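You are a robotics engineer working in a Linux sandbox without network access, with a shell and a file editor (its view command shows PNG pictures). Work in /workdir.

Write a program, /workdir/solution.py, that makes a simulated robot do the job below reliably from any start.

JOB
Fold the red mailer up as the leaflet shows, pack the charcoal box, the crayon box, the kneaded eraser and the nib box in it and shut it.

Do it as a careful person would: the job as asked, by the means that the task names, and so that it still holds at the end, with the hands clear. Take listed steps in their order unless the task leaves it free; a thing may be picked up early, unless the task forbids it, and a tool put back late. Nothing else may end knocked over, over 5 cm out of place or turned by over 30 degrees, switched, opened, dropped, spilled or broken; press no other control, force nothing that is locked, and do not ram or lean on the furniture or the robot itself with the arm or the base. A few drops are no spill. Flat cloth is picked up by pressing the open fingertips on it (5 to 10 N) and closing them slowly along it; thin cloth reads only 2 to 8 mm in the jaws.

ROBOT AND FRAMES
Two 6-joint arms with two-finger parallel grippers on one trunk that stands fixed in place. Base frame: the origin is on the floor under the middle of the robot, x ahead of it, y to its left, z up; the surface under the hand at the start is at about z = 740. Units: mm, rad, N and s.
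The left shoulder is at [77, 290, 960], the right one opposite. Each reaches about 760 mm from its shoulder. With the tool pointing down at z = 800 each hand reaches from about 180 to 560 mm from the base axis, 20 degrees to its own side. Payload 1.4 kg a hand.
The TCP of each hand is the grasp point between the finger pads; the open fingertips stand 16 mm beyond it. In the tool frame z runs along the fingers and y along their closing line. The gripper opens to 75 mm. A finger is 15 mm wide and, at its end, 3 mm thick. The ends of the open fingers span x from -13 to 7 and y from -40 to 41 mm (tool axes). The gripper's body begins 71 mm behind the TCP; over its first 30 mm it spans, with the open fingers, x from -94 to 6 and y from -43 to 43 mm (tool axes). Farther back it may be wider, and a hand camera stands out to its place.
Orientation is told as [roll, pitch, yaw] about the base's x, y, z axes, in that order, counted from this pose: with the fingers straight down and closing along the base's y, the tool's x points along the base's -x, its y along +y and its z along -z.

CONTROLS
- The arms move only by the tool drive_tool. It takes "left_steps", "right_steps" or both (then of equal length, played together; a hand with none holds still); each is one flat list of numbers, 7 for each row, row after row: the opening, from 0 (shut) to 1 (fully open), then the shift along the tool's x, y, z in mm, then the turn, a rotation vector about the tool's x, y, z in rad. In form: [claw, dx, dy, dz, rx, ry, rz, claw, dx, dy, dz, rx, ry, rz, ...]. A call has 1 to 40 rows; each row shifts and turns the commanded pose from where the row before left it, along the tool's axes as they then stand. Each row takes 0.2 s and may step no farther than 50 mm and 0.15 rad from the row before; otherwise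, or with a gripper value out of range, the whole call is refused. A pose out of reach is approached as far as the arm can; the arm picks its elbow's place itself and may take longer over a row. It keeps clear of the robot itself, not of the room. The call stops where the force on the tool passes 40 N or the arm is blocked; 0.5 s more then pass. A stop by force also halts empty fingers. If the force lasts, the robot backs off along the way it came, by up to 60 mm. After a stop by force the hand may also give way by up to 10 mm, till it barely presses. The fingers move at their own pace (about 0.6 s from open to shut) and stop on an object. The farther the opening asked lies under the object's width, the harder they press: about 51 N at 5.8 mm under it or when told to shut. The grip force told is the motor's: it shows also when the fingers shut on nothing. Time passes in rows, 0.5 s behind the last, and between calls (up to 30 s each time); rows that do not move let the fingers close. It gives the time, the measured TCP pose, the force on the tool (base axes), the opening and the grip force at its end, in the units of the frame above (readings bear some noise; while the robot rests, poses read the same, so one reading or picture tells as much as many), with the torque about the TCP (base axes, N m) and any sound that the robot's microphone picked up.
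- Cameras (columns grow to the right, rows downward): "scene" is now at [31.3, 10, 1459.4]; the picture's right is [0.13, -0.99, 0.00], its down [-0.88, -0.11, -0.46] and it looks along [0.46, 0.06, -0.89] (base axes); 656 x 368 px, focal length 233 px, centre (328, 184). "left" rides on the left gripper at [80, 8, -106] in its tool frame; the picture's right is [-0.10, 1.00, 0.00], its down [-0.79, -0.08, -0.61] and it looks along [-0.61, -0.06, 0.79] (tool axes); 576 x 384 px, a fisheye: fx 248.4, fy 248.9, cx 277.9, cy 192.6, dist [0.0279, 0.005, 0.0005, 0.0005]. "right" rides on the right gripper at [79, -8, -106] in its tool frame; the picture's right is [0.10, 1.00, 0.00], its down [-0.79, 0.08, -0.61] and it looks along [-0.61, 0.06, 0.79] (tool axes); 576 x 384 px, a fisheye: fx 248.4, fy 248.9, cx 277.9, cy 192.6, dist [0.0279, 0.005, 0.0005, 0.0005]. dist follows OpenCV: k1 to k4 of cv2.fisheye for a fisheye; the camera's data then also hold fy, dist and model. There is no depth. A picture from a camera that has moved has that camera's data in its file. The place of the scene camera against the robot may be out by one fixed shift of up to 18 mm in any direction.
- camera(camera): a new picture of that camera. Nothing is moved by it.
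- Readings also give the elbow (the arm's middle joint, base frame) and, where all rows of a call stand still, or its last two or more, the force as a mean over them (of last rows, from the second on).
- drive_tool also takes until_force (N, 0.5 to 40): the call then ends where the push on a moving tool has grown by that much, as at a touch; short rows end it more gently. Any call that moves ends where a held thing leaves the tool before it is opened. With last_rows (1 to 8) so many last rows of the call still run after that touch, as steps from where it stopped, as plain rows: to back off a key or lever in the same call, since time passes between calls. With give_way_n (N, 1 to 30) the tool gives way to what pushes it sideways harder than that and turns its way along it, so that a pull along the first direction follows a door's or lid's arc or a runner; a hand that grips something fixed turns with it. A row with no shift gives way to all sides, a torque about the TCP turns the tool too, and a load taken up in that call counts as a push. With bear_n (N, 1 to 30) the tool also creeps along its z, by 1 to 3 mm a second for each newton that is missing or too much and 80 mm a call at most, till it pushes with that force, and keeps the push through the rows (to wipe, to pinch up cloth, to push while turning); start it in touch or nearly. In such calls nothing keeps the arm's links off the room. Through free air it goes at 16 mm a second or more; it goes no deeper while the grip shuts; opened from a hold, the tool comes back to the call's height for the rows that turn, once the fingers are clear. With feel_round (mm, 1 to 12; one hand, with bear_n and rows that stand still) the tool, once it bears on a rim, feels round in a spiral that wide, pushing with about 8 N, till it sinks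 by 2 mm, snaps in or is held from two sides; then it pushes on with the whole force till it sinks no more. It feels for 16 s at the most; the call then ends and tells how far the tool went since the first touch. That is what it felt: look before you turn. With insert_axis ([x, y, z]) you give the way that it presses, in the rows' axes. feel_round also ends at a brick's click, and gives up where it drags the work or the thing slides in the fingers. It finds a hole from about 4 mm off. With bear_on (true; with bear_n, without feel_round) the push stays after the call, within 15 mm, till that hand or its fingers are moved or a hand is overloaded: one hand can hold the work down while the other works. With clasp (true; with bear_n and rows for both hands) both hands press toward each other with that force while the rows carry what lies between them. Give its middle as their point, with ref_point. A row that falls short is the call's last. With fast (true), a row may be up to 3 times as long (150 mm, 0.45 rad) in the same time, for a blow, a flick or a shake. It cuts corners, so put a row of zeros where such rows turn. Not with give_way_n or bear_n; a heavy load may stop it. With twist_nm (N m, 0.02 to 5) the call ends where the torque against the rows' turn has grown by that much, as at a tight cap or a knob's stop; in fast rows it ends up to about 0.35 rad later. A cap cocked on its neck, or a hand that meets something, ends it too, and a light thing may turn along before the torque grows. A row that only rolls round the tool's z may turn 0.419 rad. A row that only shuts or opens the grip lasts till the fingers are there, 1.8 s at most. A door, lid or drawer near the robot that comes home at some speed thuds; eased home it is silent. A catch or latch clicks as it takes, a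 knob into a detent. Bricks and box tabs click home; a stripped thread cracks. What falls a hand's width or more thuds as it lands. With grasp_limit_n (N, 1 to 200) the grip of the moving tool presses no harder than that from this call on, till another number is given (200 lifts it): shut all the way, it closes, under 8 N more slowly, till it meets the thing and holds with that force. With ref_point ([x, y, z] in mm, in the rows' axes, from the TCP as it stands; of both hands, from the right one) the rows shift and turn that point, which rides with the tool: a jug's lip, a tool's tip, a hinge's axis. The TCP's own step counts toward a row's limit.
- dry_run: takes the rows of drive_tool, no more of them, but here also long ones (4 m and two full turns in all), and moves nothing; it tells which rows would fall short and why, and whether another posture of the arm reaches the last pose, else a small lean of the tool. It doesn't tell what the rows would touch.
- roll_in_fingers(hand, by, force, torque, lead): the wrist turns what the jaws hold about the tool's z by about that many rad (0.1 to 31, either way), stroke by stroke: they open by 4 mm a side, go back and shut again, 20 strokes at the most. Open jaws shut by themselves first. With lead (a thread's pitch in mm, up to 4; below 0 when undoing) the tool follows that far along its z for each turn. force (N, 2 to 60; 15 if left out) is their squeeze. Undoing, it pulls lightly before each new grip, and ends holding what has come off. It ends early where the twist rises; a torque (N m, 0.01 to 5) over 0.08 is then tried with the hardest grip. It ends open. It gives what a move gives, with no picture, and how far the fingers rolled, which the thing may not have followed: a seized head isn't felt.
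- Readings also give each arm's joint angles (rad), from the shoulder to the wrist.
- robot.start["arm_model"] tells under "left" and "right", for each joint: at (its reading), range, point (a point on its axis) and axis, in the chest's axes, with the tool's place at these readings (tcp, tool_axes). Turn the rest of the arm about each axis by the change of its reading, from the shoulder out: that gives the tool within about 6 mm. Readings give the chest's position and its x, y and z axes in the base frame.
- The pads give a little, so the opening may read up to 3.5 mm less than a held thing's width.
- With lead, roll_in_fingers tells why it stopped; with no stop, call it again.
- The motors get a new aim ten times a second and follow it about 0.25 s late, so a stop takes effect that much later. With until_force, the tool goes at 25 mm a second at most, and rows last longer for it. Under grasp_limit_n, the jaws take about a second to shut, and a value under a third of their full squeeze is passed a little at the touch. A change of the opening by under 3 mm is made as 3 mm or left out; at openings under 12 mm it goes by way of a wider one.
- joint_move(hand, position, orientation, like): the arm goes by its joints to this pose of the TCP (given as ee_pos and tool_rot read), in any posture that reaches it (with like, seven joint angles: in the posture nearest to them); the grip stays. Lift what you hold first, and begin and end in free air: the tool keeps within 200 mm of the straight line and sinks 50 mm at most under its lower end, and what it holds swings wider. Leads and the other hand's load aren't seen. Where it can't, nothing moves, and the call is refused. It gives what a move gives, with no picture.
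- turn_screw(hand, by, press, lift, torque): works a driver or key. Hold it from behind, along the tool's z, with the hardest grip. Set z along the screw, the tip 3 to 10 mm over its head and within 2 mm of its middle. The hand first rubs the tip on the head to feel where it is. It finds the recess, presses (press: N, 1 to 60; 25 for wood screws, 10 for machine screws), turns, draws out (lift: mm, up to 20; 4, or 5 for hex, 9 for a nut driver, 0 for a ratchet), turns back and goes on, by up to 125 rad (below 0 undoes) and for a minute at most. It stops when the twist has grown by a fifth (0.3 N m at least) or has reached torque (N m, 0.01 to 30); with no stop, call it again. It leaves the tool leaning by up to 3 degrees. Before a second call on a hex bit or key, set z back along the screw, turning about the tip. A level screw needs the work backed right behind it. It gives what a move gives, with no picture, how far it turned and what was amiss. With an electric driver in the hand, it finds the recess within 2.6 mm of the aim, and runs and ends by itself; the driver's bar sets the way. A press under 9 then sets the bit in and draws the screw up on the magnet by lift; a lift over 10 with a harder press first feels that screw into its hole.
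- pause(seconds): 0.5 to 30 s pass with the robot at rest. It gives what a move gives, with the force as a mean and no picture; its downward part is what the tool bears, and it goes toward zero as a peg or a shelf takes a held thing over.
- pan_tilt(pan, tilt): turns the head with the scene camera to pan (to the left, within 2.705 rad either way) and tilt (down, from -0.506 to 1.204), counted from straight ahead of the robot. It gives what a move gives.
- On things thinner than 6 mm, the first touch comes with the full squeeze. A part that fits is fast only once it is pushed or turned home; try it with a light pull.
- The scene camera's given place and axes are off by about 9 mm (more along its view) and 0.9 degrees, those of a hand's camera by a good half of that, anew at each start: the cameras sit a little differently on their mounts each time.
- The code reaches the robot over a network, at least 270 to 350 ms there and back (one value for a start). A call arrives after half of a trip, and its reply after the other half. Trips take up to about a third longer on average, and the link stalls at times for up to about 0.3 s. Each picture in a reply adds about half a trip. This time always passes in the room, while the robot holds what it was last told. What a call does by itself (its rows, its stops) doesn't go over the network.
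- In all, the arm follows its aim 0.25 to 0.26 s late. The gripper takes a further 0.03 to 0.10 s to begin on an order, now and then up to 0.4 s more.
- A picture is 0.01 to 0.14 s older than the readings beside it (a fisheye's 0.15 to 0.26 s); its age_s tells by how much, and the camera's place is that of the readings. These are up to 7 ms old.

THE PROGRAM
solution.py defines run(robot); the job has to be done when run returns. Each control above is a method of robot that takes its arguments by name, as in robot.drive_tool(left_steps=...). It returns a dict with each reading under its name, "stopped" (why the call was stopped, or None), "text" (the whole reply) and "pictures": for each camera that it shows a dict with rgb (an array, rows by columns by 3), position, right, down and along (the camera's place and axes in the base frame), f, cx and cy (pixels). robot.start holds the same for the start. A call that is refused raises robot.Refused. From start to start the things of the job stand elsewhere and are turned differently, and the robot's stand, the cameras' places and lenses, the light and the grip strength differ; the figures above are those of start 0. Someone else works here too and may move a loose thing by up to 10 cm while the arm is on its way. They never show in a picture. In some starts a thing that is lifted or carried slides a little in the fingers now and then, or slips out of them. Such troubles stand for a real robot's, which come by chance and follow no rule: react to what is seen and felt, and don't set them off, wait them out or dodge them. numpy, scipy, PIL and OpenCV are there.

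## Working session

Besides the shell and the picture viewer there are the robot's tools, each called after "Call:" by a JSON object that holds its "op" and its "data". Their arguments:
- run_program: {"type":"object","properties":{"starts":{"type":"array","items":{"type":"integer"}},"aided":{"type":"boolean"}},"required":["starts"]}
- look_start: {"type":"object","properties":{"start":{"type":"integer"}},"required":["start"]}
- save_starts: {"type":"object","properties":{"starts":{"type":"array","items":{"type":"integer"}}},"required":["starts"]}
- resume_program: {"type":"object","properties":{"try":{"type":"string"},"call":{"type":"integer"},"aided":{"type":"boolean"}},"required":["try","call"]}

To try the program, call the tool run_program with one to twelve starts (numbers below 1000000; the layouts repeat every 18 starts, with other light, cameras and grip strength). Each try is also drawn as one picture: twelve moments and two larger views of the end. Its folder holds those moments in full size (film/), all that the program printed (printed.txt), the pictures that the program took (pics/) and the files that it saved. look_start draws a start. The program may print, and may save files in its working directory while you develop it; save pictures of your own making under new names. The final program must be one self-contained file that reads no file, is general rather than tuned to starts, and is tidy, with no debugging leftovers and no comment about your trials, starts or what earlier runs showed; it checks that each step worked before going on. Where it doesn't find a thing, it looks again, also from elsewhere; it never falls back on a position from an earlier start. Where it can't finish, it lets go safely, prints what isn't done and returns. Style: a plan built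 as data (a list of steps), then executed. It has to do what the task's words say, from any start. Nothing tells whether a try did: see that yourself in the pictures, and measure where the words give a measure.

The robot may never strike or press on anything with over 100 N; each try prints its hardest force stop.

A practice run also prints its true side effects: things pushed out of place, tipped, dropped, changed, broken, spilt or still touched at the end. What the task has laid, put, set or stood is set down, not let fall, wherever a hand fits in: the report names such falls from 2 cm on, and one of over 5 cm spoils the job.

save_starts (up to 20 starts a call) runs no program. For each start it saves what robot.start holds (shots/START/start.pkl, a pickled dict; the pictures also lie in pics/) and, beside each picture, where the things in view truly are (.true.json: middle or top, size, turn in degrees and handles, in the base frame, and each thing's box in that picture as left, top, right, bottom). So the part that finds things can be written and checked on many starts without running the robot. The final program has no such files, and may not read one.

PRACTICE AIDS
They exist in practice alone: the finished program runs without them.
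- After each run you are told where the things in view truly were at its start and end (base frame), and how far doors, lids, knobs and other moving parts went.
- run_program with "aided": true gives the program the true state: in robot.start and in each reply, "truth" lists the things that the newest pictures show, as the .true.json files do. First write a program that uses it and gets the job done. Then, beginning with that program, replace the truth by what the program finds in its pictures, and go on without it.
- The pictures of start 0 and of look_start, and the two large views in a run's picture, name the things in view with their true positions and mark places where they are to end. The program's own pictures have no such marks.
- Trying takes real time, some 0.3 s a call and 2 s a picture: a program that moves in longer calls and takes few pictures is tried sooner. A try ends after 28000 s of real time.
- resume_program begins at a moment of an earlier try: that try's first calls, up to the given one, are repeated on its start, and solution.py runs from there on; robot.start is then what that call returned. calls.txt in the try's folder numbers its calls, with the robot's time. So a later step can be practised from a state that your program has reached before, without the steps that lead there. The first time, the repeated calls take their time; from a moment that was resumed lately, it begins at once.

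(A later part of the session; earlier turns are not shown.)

View /workdir/pics/m0.png

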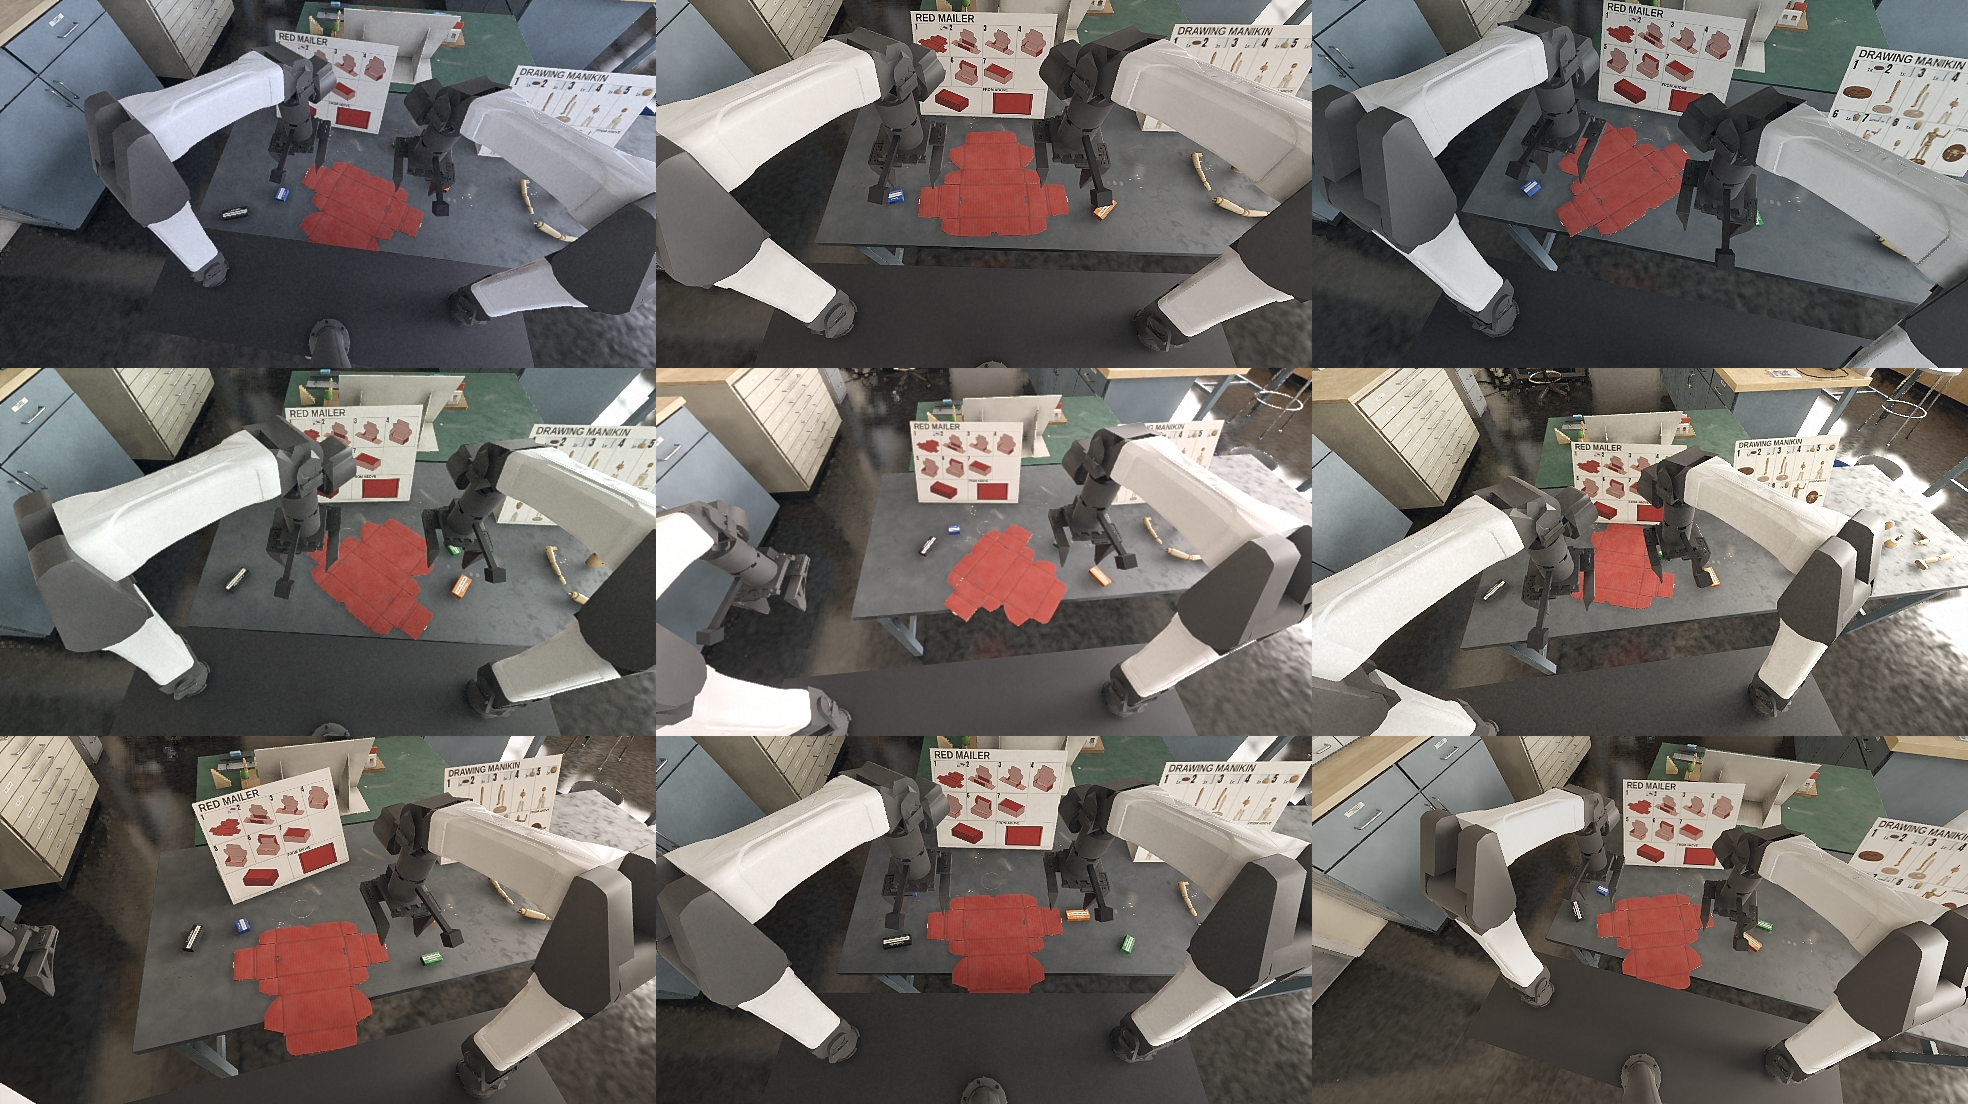

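View /workdir/pics/m1.png

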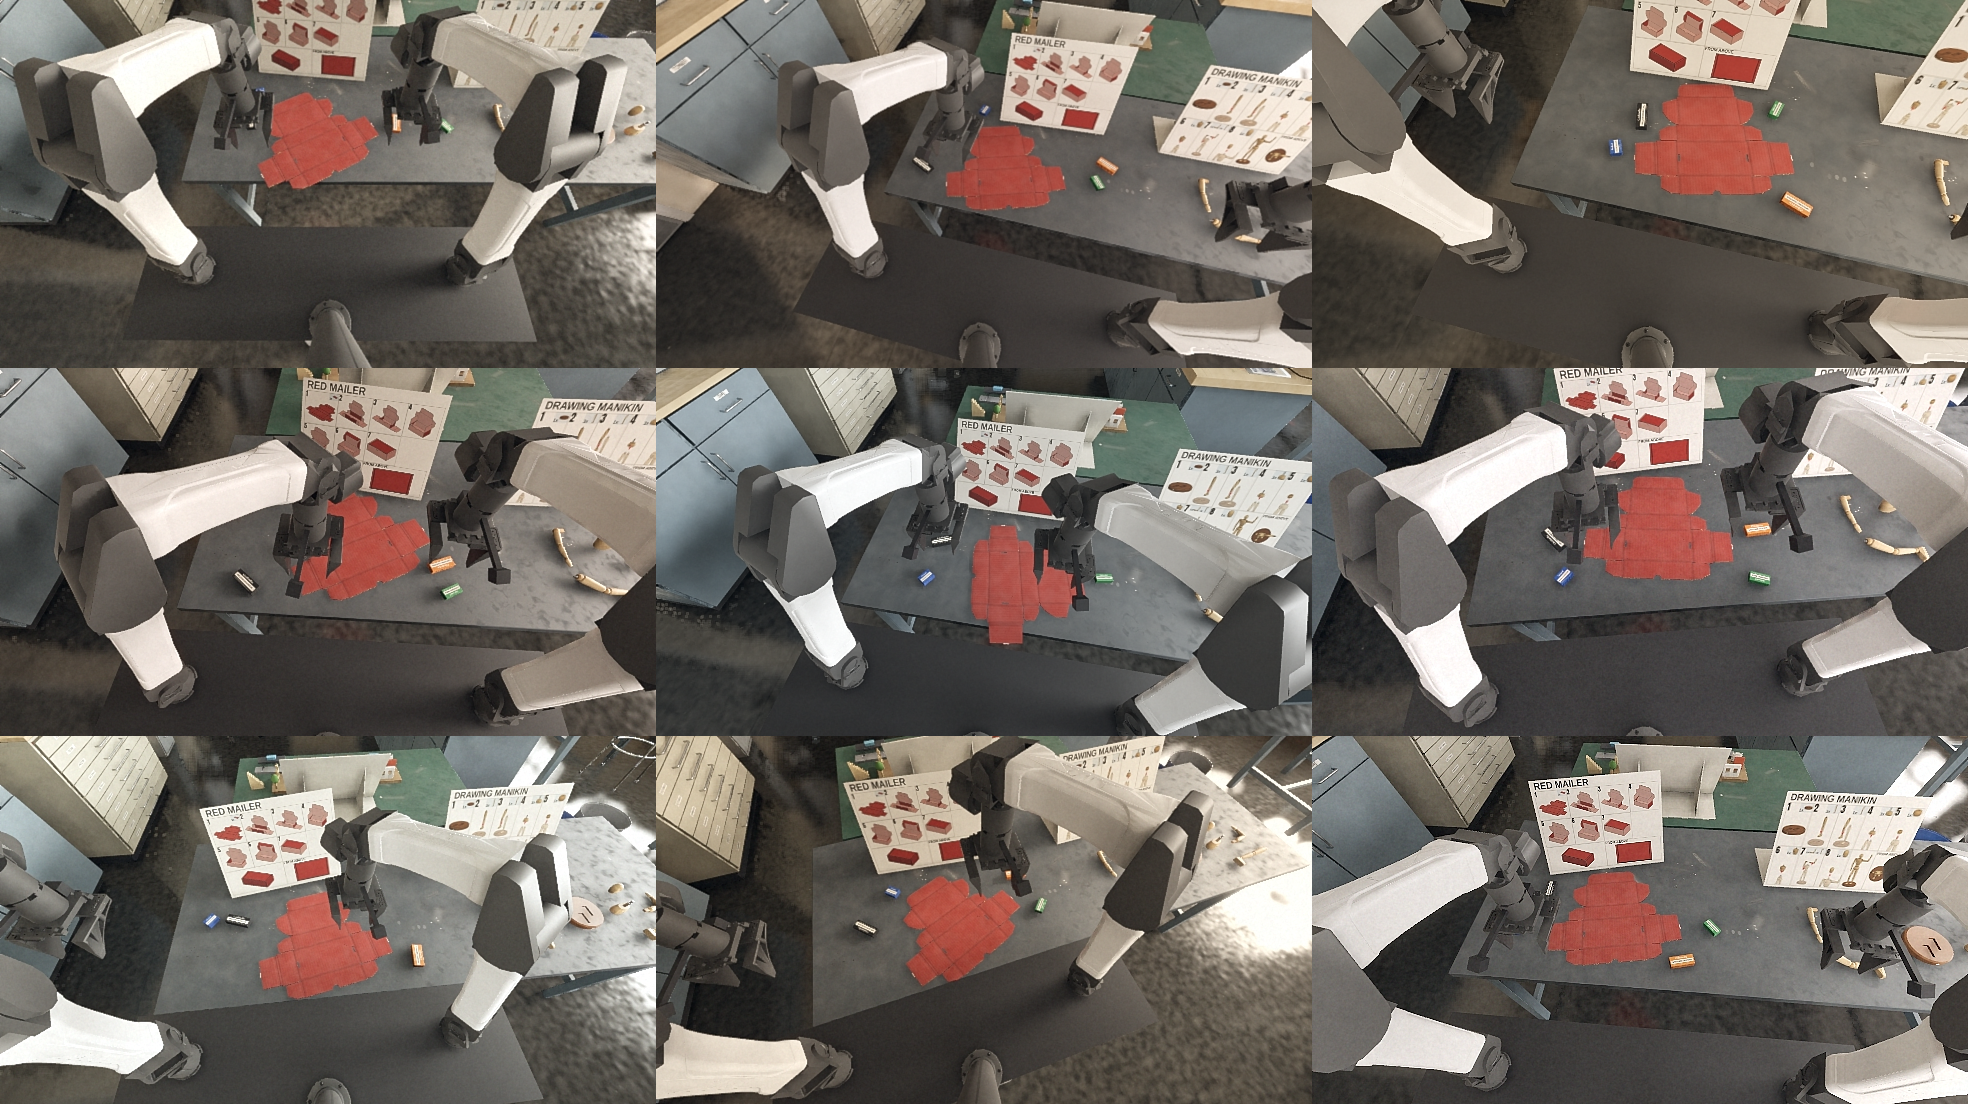

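```bash
cd /workdir; cat > geo0.py <<'E'
import json,numpy as np,collections
P=collections.defaultdict(list)
for s in range(18):
    T={}
    for c in ['scene','right','left']:
        d=json.load(open(f'shots/{s}/pics/000_{c}.true.json'))
        for x in d['things']: T[x['name']]=x
    m=T['red mailer']; a=np.radians(m['yaw']); R=np.array([[np.cos(a),np.sin(a),0],[-np.sin(a),np.cos(a),0],[0,0,1]])
    c=np.array(m['centre'])
    for k,x in T.items():
        if 'moves' in x:
            P[k].append(np.r_[R@(np.array(x['centre'])-c),R@(np.array(x['pivot'])-c),R@np.array(x['axis']),R@(np.array(x.get('handles',[c])[0])-c),x['shut_open'],x['now']])
np.set_printoptions(precision=2,suppress=True,linewidth=200)
for k in sorted(P): print(k,len(P[k]),np.mean(P[k],0))
E
python3 geo0.py
```

```text
red mailer back wall 11 [-0.07 78.32  0.    0.12 51.57  0.    1.    0.    0.    0.    0.    0.   90.    0.    0.  ]
red mailer front wall 13 [  0.35 -77.63   0.     0.16 -51.57   0.    -1.    -0.     0.     0.     0.     0.    90.     0.     0.  ]
red mailer left back ear 12 [-117.18   76.57    0.    -94.75   78.71    0.     -0.      1.      0.   -134.33   72.7     0.     90.      0.      0.  ]
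red mailer left front ear 13 [-117.02  -76.51    0.08  -94.68  -78.66    0.08   -0.      1.      0.   -134.21  -72.68    0.08   90.      0.      0.  ]
red mailer left inner wall 11 [-183.61    0.15    0.   -158.25    0.02    0.      0.      1.      0.   -202.23    0.14    0.     90.      0.      0.  ]
red mailer left lid wing 8 [-105.95  155.04    0.    -86.74  152.85    0.      0.      1.      0.   -122.72  165.95    0.     90.      0.      0.  ]
red mailer left outer wall 15 [-124.89   -0.02    0.    -98.07   -0.09    0.     -0.      1.      0.      0.      0.      0.     90.      0.      0.  ]
red mailer left wall top 12 [-154.71    0.19    0.   -151.19    0.18    0.      0.      1.      0.      0.      0.      0.     90.      0.      0.  ]
red mailer lid 8 [ -0.12 154.45   0.    -0.25 104.47   0.     1.     0.     0.     0.     0.     0.    90.     0.     0.  ]
red mailer right back ear 9 [117.44  76.99   0.    94.87  79.01   0.     0.    -1.     0.   134.35  72.95   0.    90.     0.     0.  ]
red mailer right front ear 14 [117.47 -76.42   0.    95.04 -78.48   0.     0.    -1.     0.   134.47 -72.59   0.    90.     0.     0.  ]
red mailer right inner wall 11 [183.94   0.35   0.   158.15   0.21   0.     0.    -1.     0.   202.3    0.37   0.    90.     0.     0.  ]
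red mailer right lid wing 8 [106.04 155.4    0.    87.01 152.93   0.     0.    -1.     0.   123.04 166.15   0.    90.     0.     0.  ]
red mailer right outer wall 12 [125.09   0.44   0.    98.4    0.35   0.     0.    -1.     0.     0.     0.     0.    90.     0.     0.  ]
red mailer right wall top 14 [154.93   0.16   0.   151.37   0.19   0.     0.    -1.     0.     0.     0.     0.    90.     0.     0.  ]
red mailer tuck flap 3 [ -0.35 226.83   0.    -0.48 203.84   0.     1.     0.     0.    -0.53 242.09   0.    90.     0.     0.  ]
```

```bash
cd /workdir; cat > solution.py <<'E'
import numpy as np, time
from scipy.spatial.transform import Rotation as Rot
R0=np.diag([-1.,1,-1])
def rpy2R(r): return Rot.from_euler('xyz',r).as_matrix()@R0
def run(robot):
    s=robot.start
    print(dir(robot))
    cur={h:(np.array(s[h+'_ee_pos']),rpy2R(s[h+'_tool_rot'])) for h in ('left','right')}
    def go(h,p,rpy,g=1,**kw):
        p=np.array(p,float);R=rpy2R(rpy);p0,Ra=cur[h]
        rv=Rot.from_matrix(Ra.T@R).as_rotvec()
        n=int(max(np.linalg.norm(p-p0)/30,np.linalg.norm(rv)/0.12))+1
        rows=[];Rc=Ra
        for i in range(n):
            rows+= [g,*(Rc.T@(p-p0)/n),*(rv/n)]
            Rc=Rc@Rot.from_rotvec(rv/n).as_matrix()
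        r=robot.drive_tool(**{h+'_steps':[float(x) for x in rows]},**kw)
        cur[h]=(p,R)
        print('go',h,p,rpy,'->',r[h+'_ee_pos'],r[h+'_tool_rot'],r[h+'_force'],r['stopped'],r['time_s'],list(r['pictures']))
        return r
    r=go('left',[500,100,950],[0,-0.6,0])
    print(r['text']); print(r.keys())
    r=robot.camera(camera='left'); print(r['text'],r.keys()); print(r.get('truth'))
    r=robot.camera(camera='scene')
    go('left',[650,80,900],[0,-0.65,0])
    robot.camera(camera='left')
    go('left',[650,80,900],[0,-0.65,0])
    go('left',[650,80,900],[0,-0.65,0])
    go('left',[700,120,900],[0,-0.65,0])
    robot.camera(camera='left')
    go('left',[700,20,900],[0,-0.65,0])
    robot.camera(camera='left')
    r=robot.camera(camera='scene')
    print(robot.dry_run(left_steps=[1,0,0,300,0,0,0])['text'])
E
```

```text
(no output)
```

Call:
{"op": "run_program", "data": {"starts": [1], "aided": true}}

```text
start 1: the program ran to its end; ended at 12 s after 13 calls; force stops 0; side effects: none; picture: runs/002_start1/film.png
truly, at the start (base frame, mm): red mailer middle [377.0, 3.0, 741.0], turned -87.0 degrees; charcoal box middle [542.0, 316.0, 748.0], turned -117.0 degrees; red mailer inside top [381.0, 3.0, 743.0], turned -87.0 degrees; crayon box middle [357.0, -305.0, 748.0], turned -44.0 degrees; kneaded eraser middle [378.0, 283.0, 748.0], turned 107.0 degrees; nib box middle [585.0, -254.0, 748.0], turned 97.0 degrees; red mailer right front ear middle [306.0, -118.0, 741.0], turned to -0.0 degrees (shut 90.0, open 0.0); red mailer left front ear middle [295.0, 117.0, 741.0], turned to -0.0 degrees (shut 90.0, open 0.0); red mailer left wall top middle [370.0, 158.0, 741.0], turned to -0.0 degrees (shut 90.0, open 0.0);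 red mailer left inner wall middle [368.0, 187.0, 741.0], turned to 0.0 degrees (shut 90.0, open 0.0); red mailer left outer wall middle [371.0, 128.0, 741.0], turned to -0.0 degrees (shut 90.0, open 0.0); red mailer right outer wall middle [383.0, -122.0, 741.0], turned to -0.0 degrees (shut 90.0, open 0.0); red mailer right wall top middle [384.0, -152.0, 741.0], turned to -0.0 degrees (shut 90.0, open 0.0); red mailer right inner wall middle [386.0, -180.0, 741.0], turned to 0.0 degrees (shut 90.0, open 0.0); red mailer front wall middle [299.0, -1.0, 741.0], turned to 0.0 degrees (shut 90.0, open 0.0); red mailer left back ear middle [448.0, 124.0, 741.0], turned to 0.0 degrees (shut 90.0, open 0.0)
truly, at the end (base frame, mm): red mailer middle [377.0, 3.0, 741.0], turned -87.0 degrees; charcoal box middle [542.0, 316.0, 748.0], turned -117.0 degrees; red mailer inside top [381.0, 3.0, 743.0], turned -87.0 degrees; crayon box middle [357.0, -305.0, 748.0], turned -44.0 degrees; kneaded eraser middle [378.0, 283.0, 748.0], turned 107.0 degrees; nib box middle [585.0, -254.0, 748.0], turned 97.0 degrees; leaflet middle [789.0, 44.0, 873.0], turned -91.0 degrees; red mailer tuck flap middle [604.0, 14.0, 741.0], turned to -0.0 degrees (shut 90.0, open 0.0); red mailer left lid wing middle [527.0, 117.0, 741.0], turned to 0.0 degrees (shut 90.0, open 0.0); red mailer lid middle [531.0, 11.0, 741.0], turned to -0.0 degrees (shut 90.0, open 0.0); red mailer right front ear middle [306.0, -118.0, 741.0], turned to -0.0 degrees (shut 90.0, open 0.0); red mailer left back ear middle [448.0, 124.0, 741.0], turned to 0.0 degrees (shut 90.0, open 0.0); red mailer back wall middle [455.0, 7.0, 741.0], turned to -0.0 degrees (shut 90.0, open 0.0); red mailer right outer wall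 middle [383.0, -122.0, 741.0], turned to -0.0 degrees (shut 90.0, open 0.0); red mailer right wall top middle [384.0, -152.0, 741.0], turned to -0.0 degrees (shut 90.0, open 0.0); red mailer right lid wing middle [537.0, -95.0, 741.0], turned to 0.0 degrees (shut 90.0, open 0.0)
truly, parts that move: red mailer right front ear turns from 90 (shut) to 0 (open) degrees: -0 at the start, -0 to -0 on the way, -0 at the end; red mailer left front ear turns from 90 (shut) to 0 (open) degrees: -0 at the start, -0 to -0 on the way, -0 at the end; red mailer left wall top turns from 90 (shut) to 0 (open) degrees: -0 at the start, -0 to -0 on the way, -0 at the end; red mailer left inner wall turns from 90 (shut) to 0 (open) degrees: 0 at the start, 0 to 0 on the way, 0 at the end; red mailer left outer wall turns from 90 (shut) to 0 (open) degrees: -0 at the start, -0 to -0 on the way, -0 at the end; red mailer right outer wall turns from 90 (shut) to 0 (open) degrees: -0 at the start, -0 to -0 on the way, -0 at the end; red mailer right wall top turns from 90 (shut) to 0 (open) degrees: -0 at the start, -0 to -0 on the way, -0 at the end; red mailer right inner wall turns from 90 (shut) to 0 (open) degrees: 0 at the start, 0 to 0 on the way, 0 at the end
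 ear', 'centre': [448.0, 124.0, 741.0], 'handles': [[443.0, 141.0, 741.0]], 'moves': 'turns', 'axis': [1.0, 0.05, 0.0], 'pivot': [451.0, 102.0, 741.0], 'now': 0.0, 'shut_open': [90.0, 0.0]}, {'name': 'red mailer lid', 'centre': [531.0, 11.0, 741.0], 'moves': 'turns', 'axis': [0.05, -1.0, 0.0], 'pivot': [481.0, 8.0, 741.0], 'now': -0.0, 'shut_open': [90.0, 0.0]}, {'name': 'red mailer back wall', 'centre': [455.0, 7.0, 741.0], 'moves': 'turns', 'axis': [0.05, -1.0, 0.0], 'pivot': [428.0, 6.0, 741.0], 'now': -0.0, 'shut_open': [90.0, 0.0]}, {'name': 'red mailer left outer wall', 'centre': [371.0, 128.0, 741.0], 'moves': 'turns', 'axis': [1.0, 0.05, 0.0], 'pivot': [372.0, 101.0, 741.0], 'now': -0.0, 'shut_open': [90.0, 0.0]}, {'name': 'red mailer right front ear', 'centre': [306.0, -118.0, 741.0], 'handles': [[311.0, -135.0, 741.0]], 'moves': 'turns', 'axis': [-1.0, -0.05, 0.0], 'pivot': [303.0, -95.0, 741.0], 'now': -0.0, 'shut_open': [90.0, 0.0]}, {'name': 'red mailer left wall top', 'centre': [370.0, 158.0, 741.0], 'moves': 'turns', 'axis': [1.0, 0.05, 0.0], 'pivot': [370.0, 154.0, 741.0], 'now': -0.0, 'shut_open': [90.0, 0.0]}, {'name': 'red mailer tuck flap', 'centre': [604.0, 14.0, 741.0], 'handles': [[619.0, 15.0, 741.0]], 'moves': 'turns', 'axis': [0.05, -1.0, 0.0], 'pivot': [581.0, 13.0, 741.0], 'now': -0.0, 'shut_open': [90.0, 0.0]}, {'name': 'red mailer left inner wall', 'centre': [368.0, 187.0, 741.0], 'handles': [[367.0, 205.0, 741.0]], 'moves': 'turns', 'axis': [1.0, 0.05, 0.0], 'pivot': [369.0, 161.0, 741.0], 'now': 0.0, 'shut_open': [90.0, 0.0]}, {'name': 'red mailer right outer wall', 'centre': [383.0, -122.0, 741.0], 'moves': 'turns', 'axis': [-1.0, -0.05, 0.0], 'pivot': [382.0, -95.0, 741.0], 'now': -0.0, 'shut_open': [90.0, 0.0]}]
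go left [650.  80. 900.] [0, -0.65, 0] -> [630.7, 82.6, 907.8] [-0.003, -0.649, 0.007] [-1.9, 0.9, -0.5] None 5.6 []
go left [650.  80. 900.] [0, -0.65, 0] -> [630.7, 82.6, 908.0] [-0.003, -0.649, 0.007] [-2.2, 1.3, -0.4] None 7.2 []
go left [650.  80. 900.] [0, -0.65, 0] -> [630.7, 82.6, 908.0] [-0.003, -0.649, 0.007] [-3.2, 0.3, -0.5] None 8.2 []
go left [700. 120. 900.] [0, -0.65, 0] -> [634.6, 85.5, 912.3] [-0.01, -0.662, 0.01] [0.2, 0.5, 0.0] None 9.2 []
go left [700.  20. 900.] [0, -0.65, 0] -> [634.4, 84.5, 912.4] [-0.01, -0.662, 0.01] [0.1, 0.6, 0.4] None 10.8 []
left hand would fall short: row 1 (row 1: the arm is stretched; short by 295.0 mm and 0.0 rad; no clear posture reaches the last pose from here)
```

```bash
cd /workdir; ls -R runs; cut -c1-1200 runs/002_start1/printed.txt; cut -c1-300 runs/002_start1/calls.txt
```

```text
runs:
002_start1

runs/002_start1:
calls.txt
film
film.png
pics
printed.txt
solution.py

runs/002_start1/film:
00_0s.png
01_0s.png
02_3s.png
03_3s.png
04_3s.png
05_9s.png
06_9s.png
07_12s.png
08_12s.png
09_12s.png
10_12s.png
11_12s.png

runs/002_start1/pics:
000_left.json
000_left.png
000_right.json
000_right.png
000_scene.json
000_scene.png
002_left.json
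002_left.png
003_scene.json
003_scene.png
005_left.json
005_left.png
010_left.json
010_left.png
012_left.json
012_left.png
013_scene.json
013_scene.png
['Refused', '__class__', '__copy__', '__deepcopy__', '__delattr__', '__dict__', '__dir__', '__doc__', '__eq__', '__firstlineno__', '__format__', '__ge__', '__getattr__', '__getattribute__', '__getstate__', '__gt__', '__hash__', '__init__', '__init_subclass__', '__le__', '__lt__', '__module__', '__ne__', '__new__', '__reduce__', '__reduce_ex__', '__repr__', '__setattr__', '__sizeof__', '__static_attributes__', '__str__', '__subclasshook__', '__weakref__', '_answer', '_n', 'start']
go left [500. 100. 950.] [0, -0.6, 0] -> [495.1, 102.7, 950.9] [-0.007, -0.59, 0.01] [0.0, 1.2, -0.2] None 2.3 []
time_s: 2.3
left_ee_pos: [495.1, 102.7, 950.9]
left_tool_rot: [-0.007, -0.59, 0.01]
left_force: [0.0, 1.2, -0.2]
left_moment: [-0.04, 0.06, 0.02]
left_grip_width: 75.1
left_grasp_force: 0.1
left_joint angles: [0.478, 0.463, 0.0, 1.424, 0.719, 1.829, 0.415]
left_elbow: [182.0, 237.0, 1196.1]
right_ee_pos: [302.4, -136.1, 987.8]
right_tool_rot: [0.002, 0.011, 0.004]
right_force: [-0.1, 0.4, -0.4]
right_moment: [-0.01, 0.0, 0.0]
right_grip_width: 75.1
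right_grasp_force: 0.1
right_joint angles: [0.517, 0.23, 0.0, 1.539, 1.381, 1.564, 0.513]
right_elbow: [130.0, -259.9, 1217.2]
left joints allow a turn about the tool's z of: [2.443, -1.571]
chest position: [0.0, 0.1, 960.0]
chest axes: [[1.0, 0.0, 0.0], [0.0, 1.0, 0.0], [0.0, 0.0, 1.0]]
head pan, tilt: [0.037, 1.049]
dict_keys(['stopped', 'text', 'time_s', 'left_ee_pos', 'left_tool_rot', 'left_force', 'left_moment', 'left_grip_width', 'left_grasp_force', 'left_joint angles', 'left_elbow', 'right_ee_pos', 'right_tool_rot', 'right_force', 'right_moment', 'right_grip_width', 'right_grasp_force', 'right_joint angles', 'right_elbow', "left joints allow a turn about the tool's z of", 'chest position', 'chest axes', 'head pan, tilt', 'truth', 'pictures'])
taken dict_keys(['stopped', 'text', 'taken', 'truth', 'pictures'])
[{'name': 'red mailer', 'centre': [377.0, 3.0, 741.0], 'size': [196.0, 103.0, 3.0], 'yaw': -87.0, 'tilt': 0, 'foot_top_z': [740.0, 743.0]}, {'name': 'charcoal box', 'centre': [542.0, 316.0, 748.0], 'size': [82.0, 32.0, 16.0], 'yaw': -117.0, 'tilt': 0, 'foot_top_z': [740.0, 756.0]}, {'name': 'red mailer inside', 'top': [381.0, 3.0, 743.0], 'size': [152.0, 76.0], 'yaw': -87.0}, {'name': 'crayon box', 'centre': [357.0, -305.0, 748.0], 'size': [70.0, 30.0, 16.0], 'yaw': -44.0, 'tilt': 0, 'foot_top_z': [740.0, 756.0]}, {'name': 'kneaded eraser', 'centre': [378.0, 283.0, 748.0], 'size': [42.0, 32.0, 16.0], 'yaw': 107.0, 'tilt': 0, 'foot_top_z': [740.0, 756.0]}, {'name': 'nib box', 'centre': [585.0, -254.0, 748.0], 'size': [52.0, 26.0, 16.0], 'yaw': 97.0, 'tilt': 0, 'foot_top_z': [740.0, 756.0]}, {'name': 'red mailer left lid wing', 'centre': [527.0, 117.0, 741.0], 'handles': [[537.0, 134.0, 741.0]], 'moves': 'turns', 'axis': [1.0, 0.05, 0.0], 'pivot': [525.0, 97.0,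 741.0], 'now': 0.0, 'shut_open': [90.0, 0.0]}, {'name': 'red mailer left back ear', 'centre': [448.0, 124.0, 741.0], 'handles': [[443.0, 141.0, 741.0]], 'moves': 'turns', 'axis': [1.0, 0.05, 0.0], 'pivot': [451.0, 102.0, 741.0
go left [650.  80. 900.] [0, -0.65, 0] -> [630.7, 82.6, 907.8] [-0.003, -0.649, 0.007] [-1.9, 0.9, -0.5] None 5.6 []
go left [650.  80. 900.] [0, -0.65, 0] -> [630.7, 82.6, 908.0] [-0.003, -0.649, 0.007] [-2.2, 1.3, -0.4] None 7.2 []
go left [650.  80. 900.] [0, -0.65, 0] -> [630.7, 82.6, 908.0] [-0.003, -0.649, 0.007] [-3.2, 0.3, -0.5] None 8.2 []
go left [700. 120. 900.] [0, -0.65, 0] -> [634.6, 85.5, 912.3] [-0.01, -0.662, 0.01] [0.2, 0.5, 0.0] None 9.2 []
go left [700.  20. 900.] [0, -0.65, 0] -> [634.4, 84.5, 912.4] [-0.01, -0.662, 0.01] [0.1, 0.6, 0.4] None 10.8 []
left hand would fall short: row 1 (row 1: the arm is stretched; short by 295.0 mm and 0.0 rad; no clear posture reaches the last pose from here)
1 2.3 s drive_tool
2 2.7 s camera
3 3.4 s camera
4 5.6 s drive_tool
5 5.9 s camera
6 7.2 s drive_tool
7 8.2 s drive_tool
8 9.2 s drive_tool
9 9.6 s camera
10 10.8 s drive_tool
11 11.2 s camera
12 11.7 s camera
13 12.2 s dry_run
```

View /workdir/runs/002_start1/film.png

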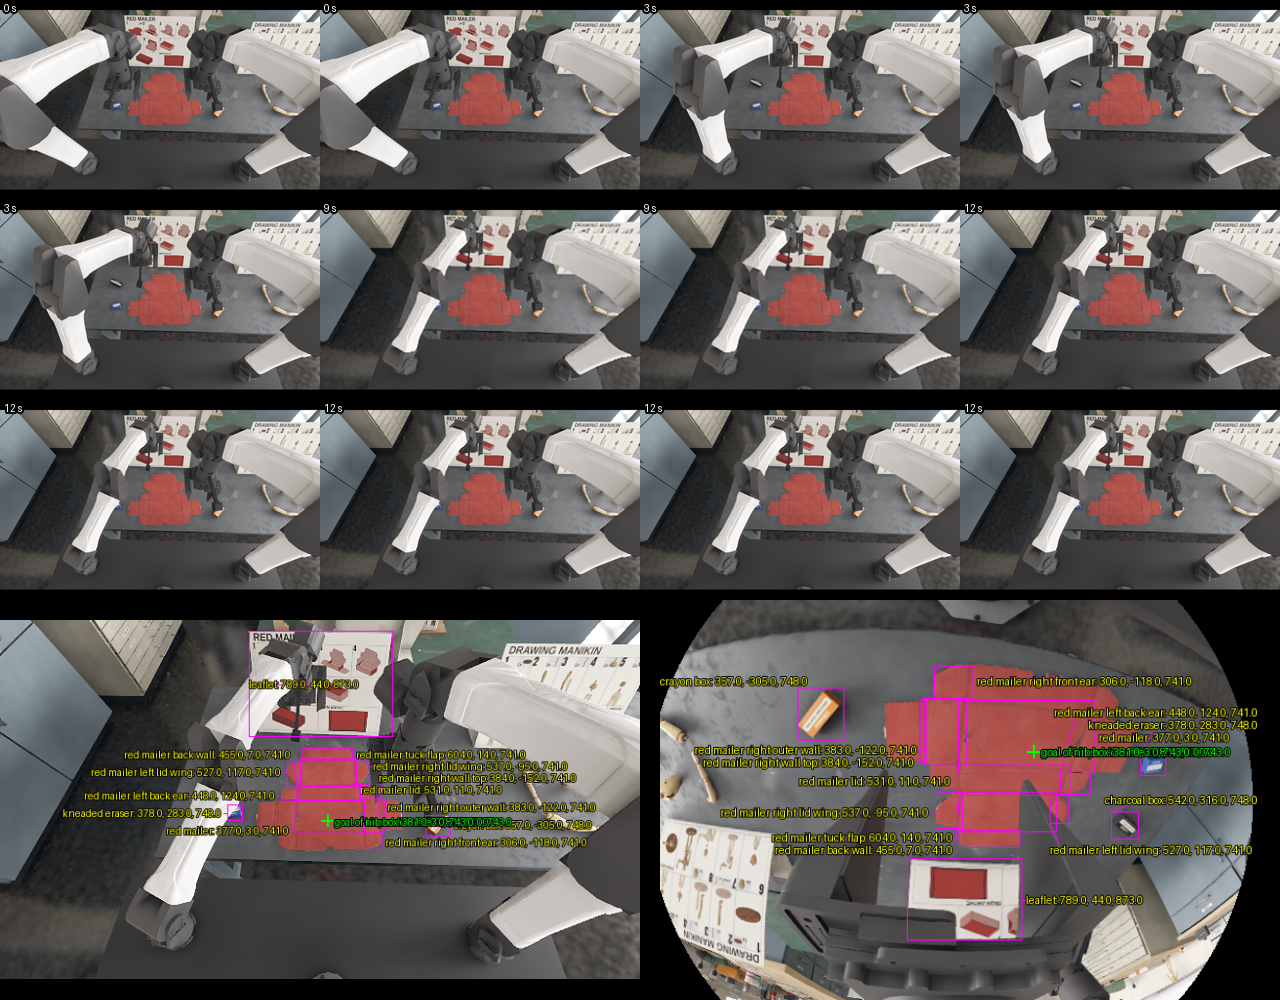

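```bash
cd /workdir; python3 -c "
import cv2,numpy as np
ims=[cv2.imread(f'runs/002_start1/pics/{s}_left.png')[::-1,::-1] for s in ['002','005']]
cv2.imwrite('pics/t.png',cv2.resize(np.vstack(ims),None,fx=2,fy=2,interpolation=cv2.INTER_CUBIC))
"
```

```text
(no output)
```

View /workdir/pics/t.png

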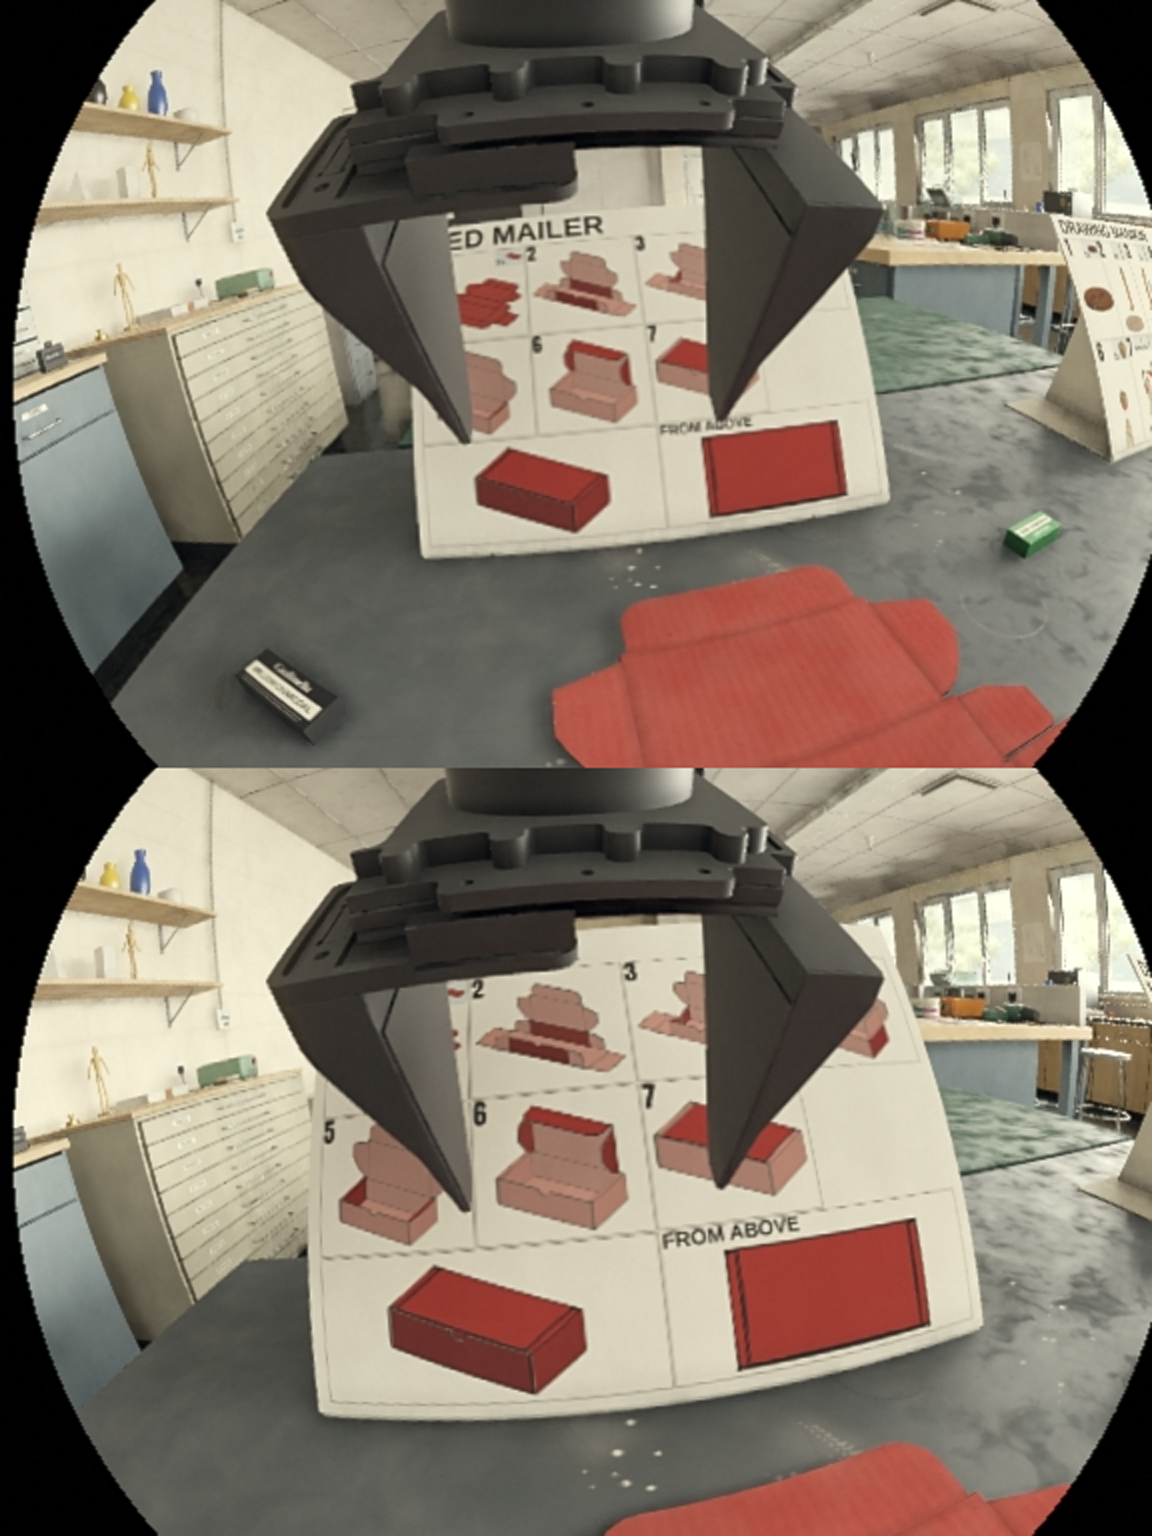

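```bash
cd /workdir; pip list 2>/dev/null | head -40; which gcc g++ cc; mkdir -p src; cat > src/kin.py <<'E'
import numpy as np
import cv2
from scipy.spatial.transform import Rotation as Rot

HANDS = ('left', 'right')
SIDE = {'left': 1.0, 'right': -1.0}
DOWN = np.diag([-1.0, 1.0, -1.0])
EX, EY, EZ = np.eye(3)
UPPER, FORE, FORE_BEND, WRIST, PALM, CRANK = 264.0, 252.2, 0.2402, 74.0, 166.3, 44.0
Q_LOW = np.array([-2.58, -1.53, 0.04, -1.53, 0.04, -2.05])
Q_HIGH = np.array([3.01, 2.05, 3.05, 1.53, 3.10, 2.05])


def unit(v):
    v = np.asarray(v, float)
    return v / np.linalg.norm(v)


def turn(v):
    return cv2.Rodrigues(np.asarray(v, float))[0]


def rotvec(R):
    return Rot.from_matrix(R).as_rotvec()


def pose(R=None, p=(0, 0, 0)):
    T = np.eye(4)
    if R is not None:
        T[:3, :3] = R
    T[:3, 3] = p
    return T


def inv(T):
    return pose(T[:3, :3].T, -T[:3, :3].T @ T[:3, 3])


def apply(T, points):
    return np.asarray(points, float) @ T[:3, :3].T + T[:3, 3]


def read_pose(reply, hand):
    return pose(Rot.from_euler('xyz', reply[hand + '_tool_rot']).as_matrix() @ DOWN, reply[hand + '_ee_pos'])


def chain(hand, q):
    """Tool pose, joint axes and points on them for six joint angles."""
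    s = SIDE[hand]
    out = np.array([np.cos(q[0]), -s * np.sin(q[0]), 0.0])
    n = np.array([-out[1], out[0], 0.0])

    def way(a):
        return np.sin(a) * out + np.cos(a) * EZ
    foot = np.array([60.0, 300.0 * s, 960.0])
    shoulder = foot + 20.0 * out
    elbow = shoulder + UPPER * way(q[1])
    wrist = elbow + FORE * way(q[1] + q[2] - FORE_BEND)
    pitch = q[1] + q[2] + q[3]
    d, a = way(pitch), way(pitch - np.pi / 2)
    knuckle = wrist + WRIST * d
    R = turn(s * a * (q[4] - np.pi / 2)) @ np.column_stack([-a, n, d]) @ turn(-s * q[5] * EZ)
    T = pose(R, knuckle + PALM * R[:, 2] + CRANK * R[:, 0])
    axes = np.array([-s * EZ, n, n, n, s * a, -s * R[:, 2]])
    return T, axes, np.array([foot, shoulder, elbow, wrist, knuckle, knuckle])


def forward(hand, q):
    return chain(hand, q)[0]


def jacobian(hand, q):
    T, axes, points = chain(hand, q)
    return np.vstack([np.cross(axes, T[:3, 3] - points).T, axes.T])


def joints(hand, T):
    """Joint angles for a tool pose and how far (rad) they are from the nearest limit."""
    s = SIDE[hand]
    R = T[:3, :3]
    k = T[:3, 3] - PALM * R[:, 2] - CRANK * R[:, 0] - np.array([60.0, 300.0 * s, 960.0])
    out = unit([k[0], k[1], 0.0])
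    n = np.array([-out[1], out[0], 0.0])
    pitch = np.arctan2(R[:, 2] @ out, R[2, 2]) % (2 * np.pi)
    d = np.sin(pitch) * out + np.cos(pitch) * EZ
    a = -np.cos(pitch) * out + np.sin(pitch) * EZ
    swing = np.arcsin(np.clip(R[:, 2] @ n, -1, 1))
    rest = (turn(a * swing) @ np.column_stack([-a, n, d])).T @ R
    w = k - WRIST * d - 20.0 * out
    r = np.linalg.norm(w)
    c = (r * r - UPPER ** 2 - FORE ** 2) / (2 * UPPER * FORE)
    bend = np.arccos(np.clip(c, -1, 1))
    q1 = np.arctan2(w @ out, w[2]) - np.arctan2(FORE * np.sin(bend), UPPER + FORE * np.cos(bend))
    q2 = bend + FORE_BEND
    q = np.array([-s * np.arctan2(out[1], out[0]), q1, q2, pitch - q1 - q2,
                  np.pi / 2 + s * swing, -s * np.arctan2(rest[1, 0], rest[0, 0])])
    return q, min((q - Q_LOW).min(), (Q_HIGH - q).min(), (UPPER + FORE - 8.0 - r) / 200.0)
E
python3 -c "
import sys;sys.path.insert(0,'src')
from kin import *
import pickle
np.set_printoptions(precision=3,suppress=True,linewidth=200)
for s in range(4):
  st=pickle.load(open(f'shots/{s}/start.pkl','rb'))
  for h in HANDS:
    T=read_pose(st,h); q=np.delete(st[h+'_joint angles'],2); m=st['arm_model'][h]
    F=forward(h,np.delete(m['at'],2))
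    print(joints(h,T)[0]-q, F[:3,3]-T[:3,3], rotvec(F[:3,:3]@T[:3,:3].T), F[:3,3]-m['tcp'])
r={'left_ee_pos': [495.1, 102.7, 950.9],'left_tool_rot': [-0.007, -0.59, 0.01]}
print(joints('left',read_pose(r,'left')),[0.478, 0.463, 0.0, 1.424, 0.719, 1.829, 0.415])
r={'left_ee_pos': [630.7, 82.6, 908.0],'left_tool_rot':  [-0.003, -0.649, 0.007]}
print(joints('left',read_pose(r,'left')))
r={'left_ee_pos': [634.6, 85.5, 912.3],'left_tool_rot':  [-0.01, -0.662, 0.01]}
print(joints('left',read_pose(r,'left')))
"

```

```text
[-0.001 -0.     0.001 -0.001 -0.    -0.001] [ 0.066  0.099 -0.024] [ 0.001  0.    -0.   ] [ -0.034  -0.001 960.076]
[-0.002 -0.     0.001 -0.001  0.001 -0.002] [-0.057  0.127  0.033] [ 0.     0.    -0.001] [ -0.057   0.027 960.033]
[ 0.001  0.002 -0.002  0.    -0.001  0.001] [-0.091  0.177  0.024] [-0.001 -0.001 -0.   ] [  0.009  -0.023 960.024]
[-0.001 -0.001  0.001 -0.    -0.002 -0.002] [0.087 0.036 0.015] [-0.001 -0.001 -0.   ] [ -0.013  -0.064 960.015]
[ 0.    -0.    -0.002  0.001  0.002  0.002] [-0.133  0.163 -0.111] [-0.001  0.    -0.   ] [ -0.033   0.063 959.989]
[-0.     0.002 -0.001  0.    -0.001 -0.   ] [ 0.132 -0.063  0.16 ] [ 0.001 -0.001  0.   ] [ -0.068  -0.063 960.06 ]
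[ 0.     0.    -0.001  0.    -0.    -0.001] [-0.061  0.11  -0.072] [-0.     0.     0.001] [ -0.061   0.01  960.028]
[-0.001 -0.001  0.001  0.     0.     0.   ] [ 0.124  0.032 -0.095] [-0.    -0.     0.001] [ -0.076   0.032 960.005]
(array([0.479, 0.463, 1.424, 0.718, 1.829, 0.415]), np.float64(0.39905943873164856)) [0.478, 0.463, 0.0, 1.424, 0.719, 1.829, 0.415]
(array([0.406, 1.201, 0.32 , 1.013, 1.813, 0.336]), np.float64(-0.03795803112272779))
(array([0.399, 1.204, 0.302, 1.012, 1.808, 0.328]), np.float64(-0.038755655735625394))which: no gcc in (/usr/local/sbin:/usr/local/bin:/usr/sbin:/usr/bin:/sbin:/bin)
which: no g++ in (/usr/local/sbin:/usr/local/bin:/usr/sbin:/usr/bin:/sbin:/bin)
which: no cc in (/usr/local/sbin:/usr/local/bin:/usr/sbin:/usr/bin:/sbin:/bin)
```

```bash
cd /workdir; cat > src/dev.py <<'E'
import pickle as _pk


class Logged:
    def __init__(self, robot):
        self.r = robot; self.start = robot.start; self.Refused = robot.Refused
        self.log = [('start', {}, self._slim(robot.start))]; self.notes = []

    def _slim(self, r):
        r = dict(r)
        r['pictures'] = {c: {k: v for k, v in p.items() if k != 'rgb'} for c, p in r.get('pictures', {}).items()}
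        return r

    def __getattr__(self, name):
        def f(**kw):
            try:
                r = getattr(self.r, name)(**kw)
            except self.Refused as e:
                self.log.append((name, kw, {'refused': str(e), 'pictures': {}}))
                raise
            self.log.append((name, kw, self._slim(r)))
            return r
        return f

    def note(self, *a):
        self.notes.append((len(self.log) - 1,) + a)

    def dump(self):
        _pk.dump((self.log, self.notes), open('log.pkl', 'wb'))
E
cat > src/exp1.py <<'E'
def aim(z,x):
    z=unit(z); y=unit(np.cross(z,x)); return np.column_stack([np.cross(y,z),y,z])
def run(robot):
    robot=Logged(robot)
    try: main(robot)
    finally: robot.dump()
def main(robot):
    s=robot.start
    cur={h:read_pose(s,h) for h in HANDS}
    def go(h,T,g=1,**kw):
        A=cur[h]; rv=rotvec(A[:3,:3].T@T[:3,:3]); d=T[:3,3]-A[:3,3]
        n=int(max(np.linalg.norm(d)/30,np.linalg.norm(rv)/0.12))+1
        rows=[];Rc=A[:3,:3]
        for i in range(n):
            rows+= [g,*(Rc.T@d/n),*(rv/n)]
            Rc=Rc@turn(rv/n)
        r=robot.drive_tool(**{h+'_steps':[float(x) for x in rows]},**kw)
        cur[h]=T; M=read_pose(r,h); robot.note('cmd',h,T)
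        print('go',h,T[:3,3].round(),(M[:3,3]-T[:3,3]).round(1),(joints(h,M)[0]-joints(h,T)[0]).round(3),r[h+'_force'],r['stopped'],r['time_s'])
        return r
    rng=np.random.default_rng(1)
    park={h:pose(DOWN,[280,SIDE[h]*400,980]) for h in HANDS}
    for h in HANDS: go(h,park[h])
    robot.camera(camera='scene')
    for h in HANDS:
        k=0
        while k<22:
            yaw=rng.uniform(-1.8,1.0)*SIDE[h]
            R=turn([rng.uniform(-.7,.3)*SIDE[h],rng.uniform(-.4,.4),0])@turn(yaw*EZ)@DOWN
            look=R@np.array([-.45,0,.89])
            if look[2]>-0.45: continue
            p=np.array([400+rng.uniform(-50,50),rng.uniform(-50,50),740])+look/look[2]*rng.uniform(60,150)
            T=pose(R,p)
            if joints(h,T)[1]<0.12: continue
            k+=1
            U=cur[h].copy(); U[2,3]=max(U[2,3],850)
            try:
                r=robot.joint_move(hand=h,position=[float(x) for x in p],orientation=[float(x) for x in Rot.from_matrix(R@DOWN).as_euler('xyz')],like=[float(x) for x in np.insert(joints(h,T)[0],2,0)]) if False else go(h,T,g=k%2)
            except robot.Refused as e: print(e); continue
            robot.pause(seconds=0.5)
            robot.camera(camera=h)
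        go(h,park[h])
    # small steps
    h='left'; T=pose(DOWN,[380,80,800]); go(h,T)
    for ax in range(3):
        for d in [2]*5+[-2]*8:
            T=T.copy(); T[ax,3]+=d; go(h,T)
E
cat > build.sh <<'E'
#!/bin/bash
cd /workdir/src; cat "$@" > ../solution.py
E
chmod +x build.sh; ./build.sh kin.py dev.py exp1.py
```

```text
(no output)
```

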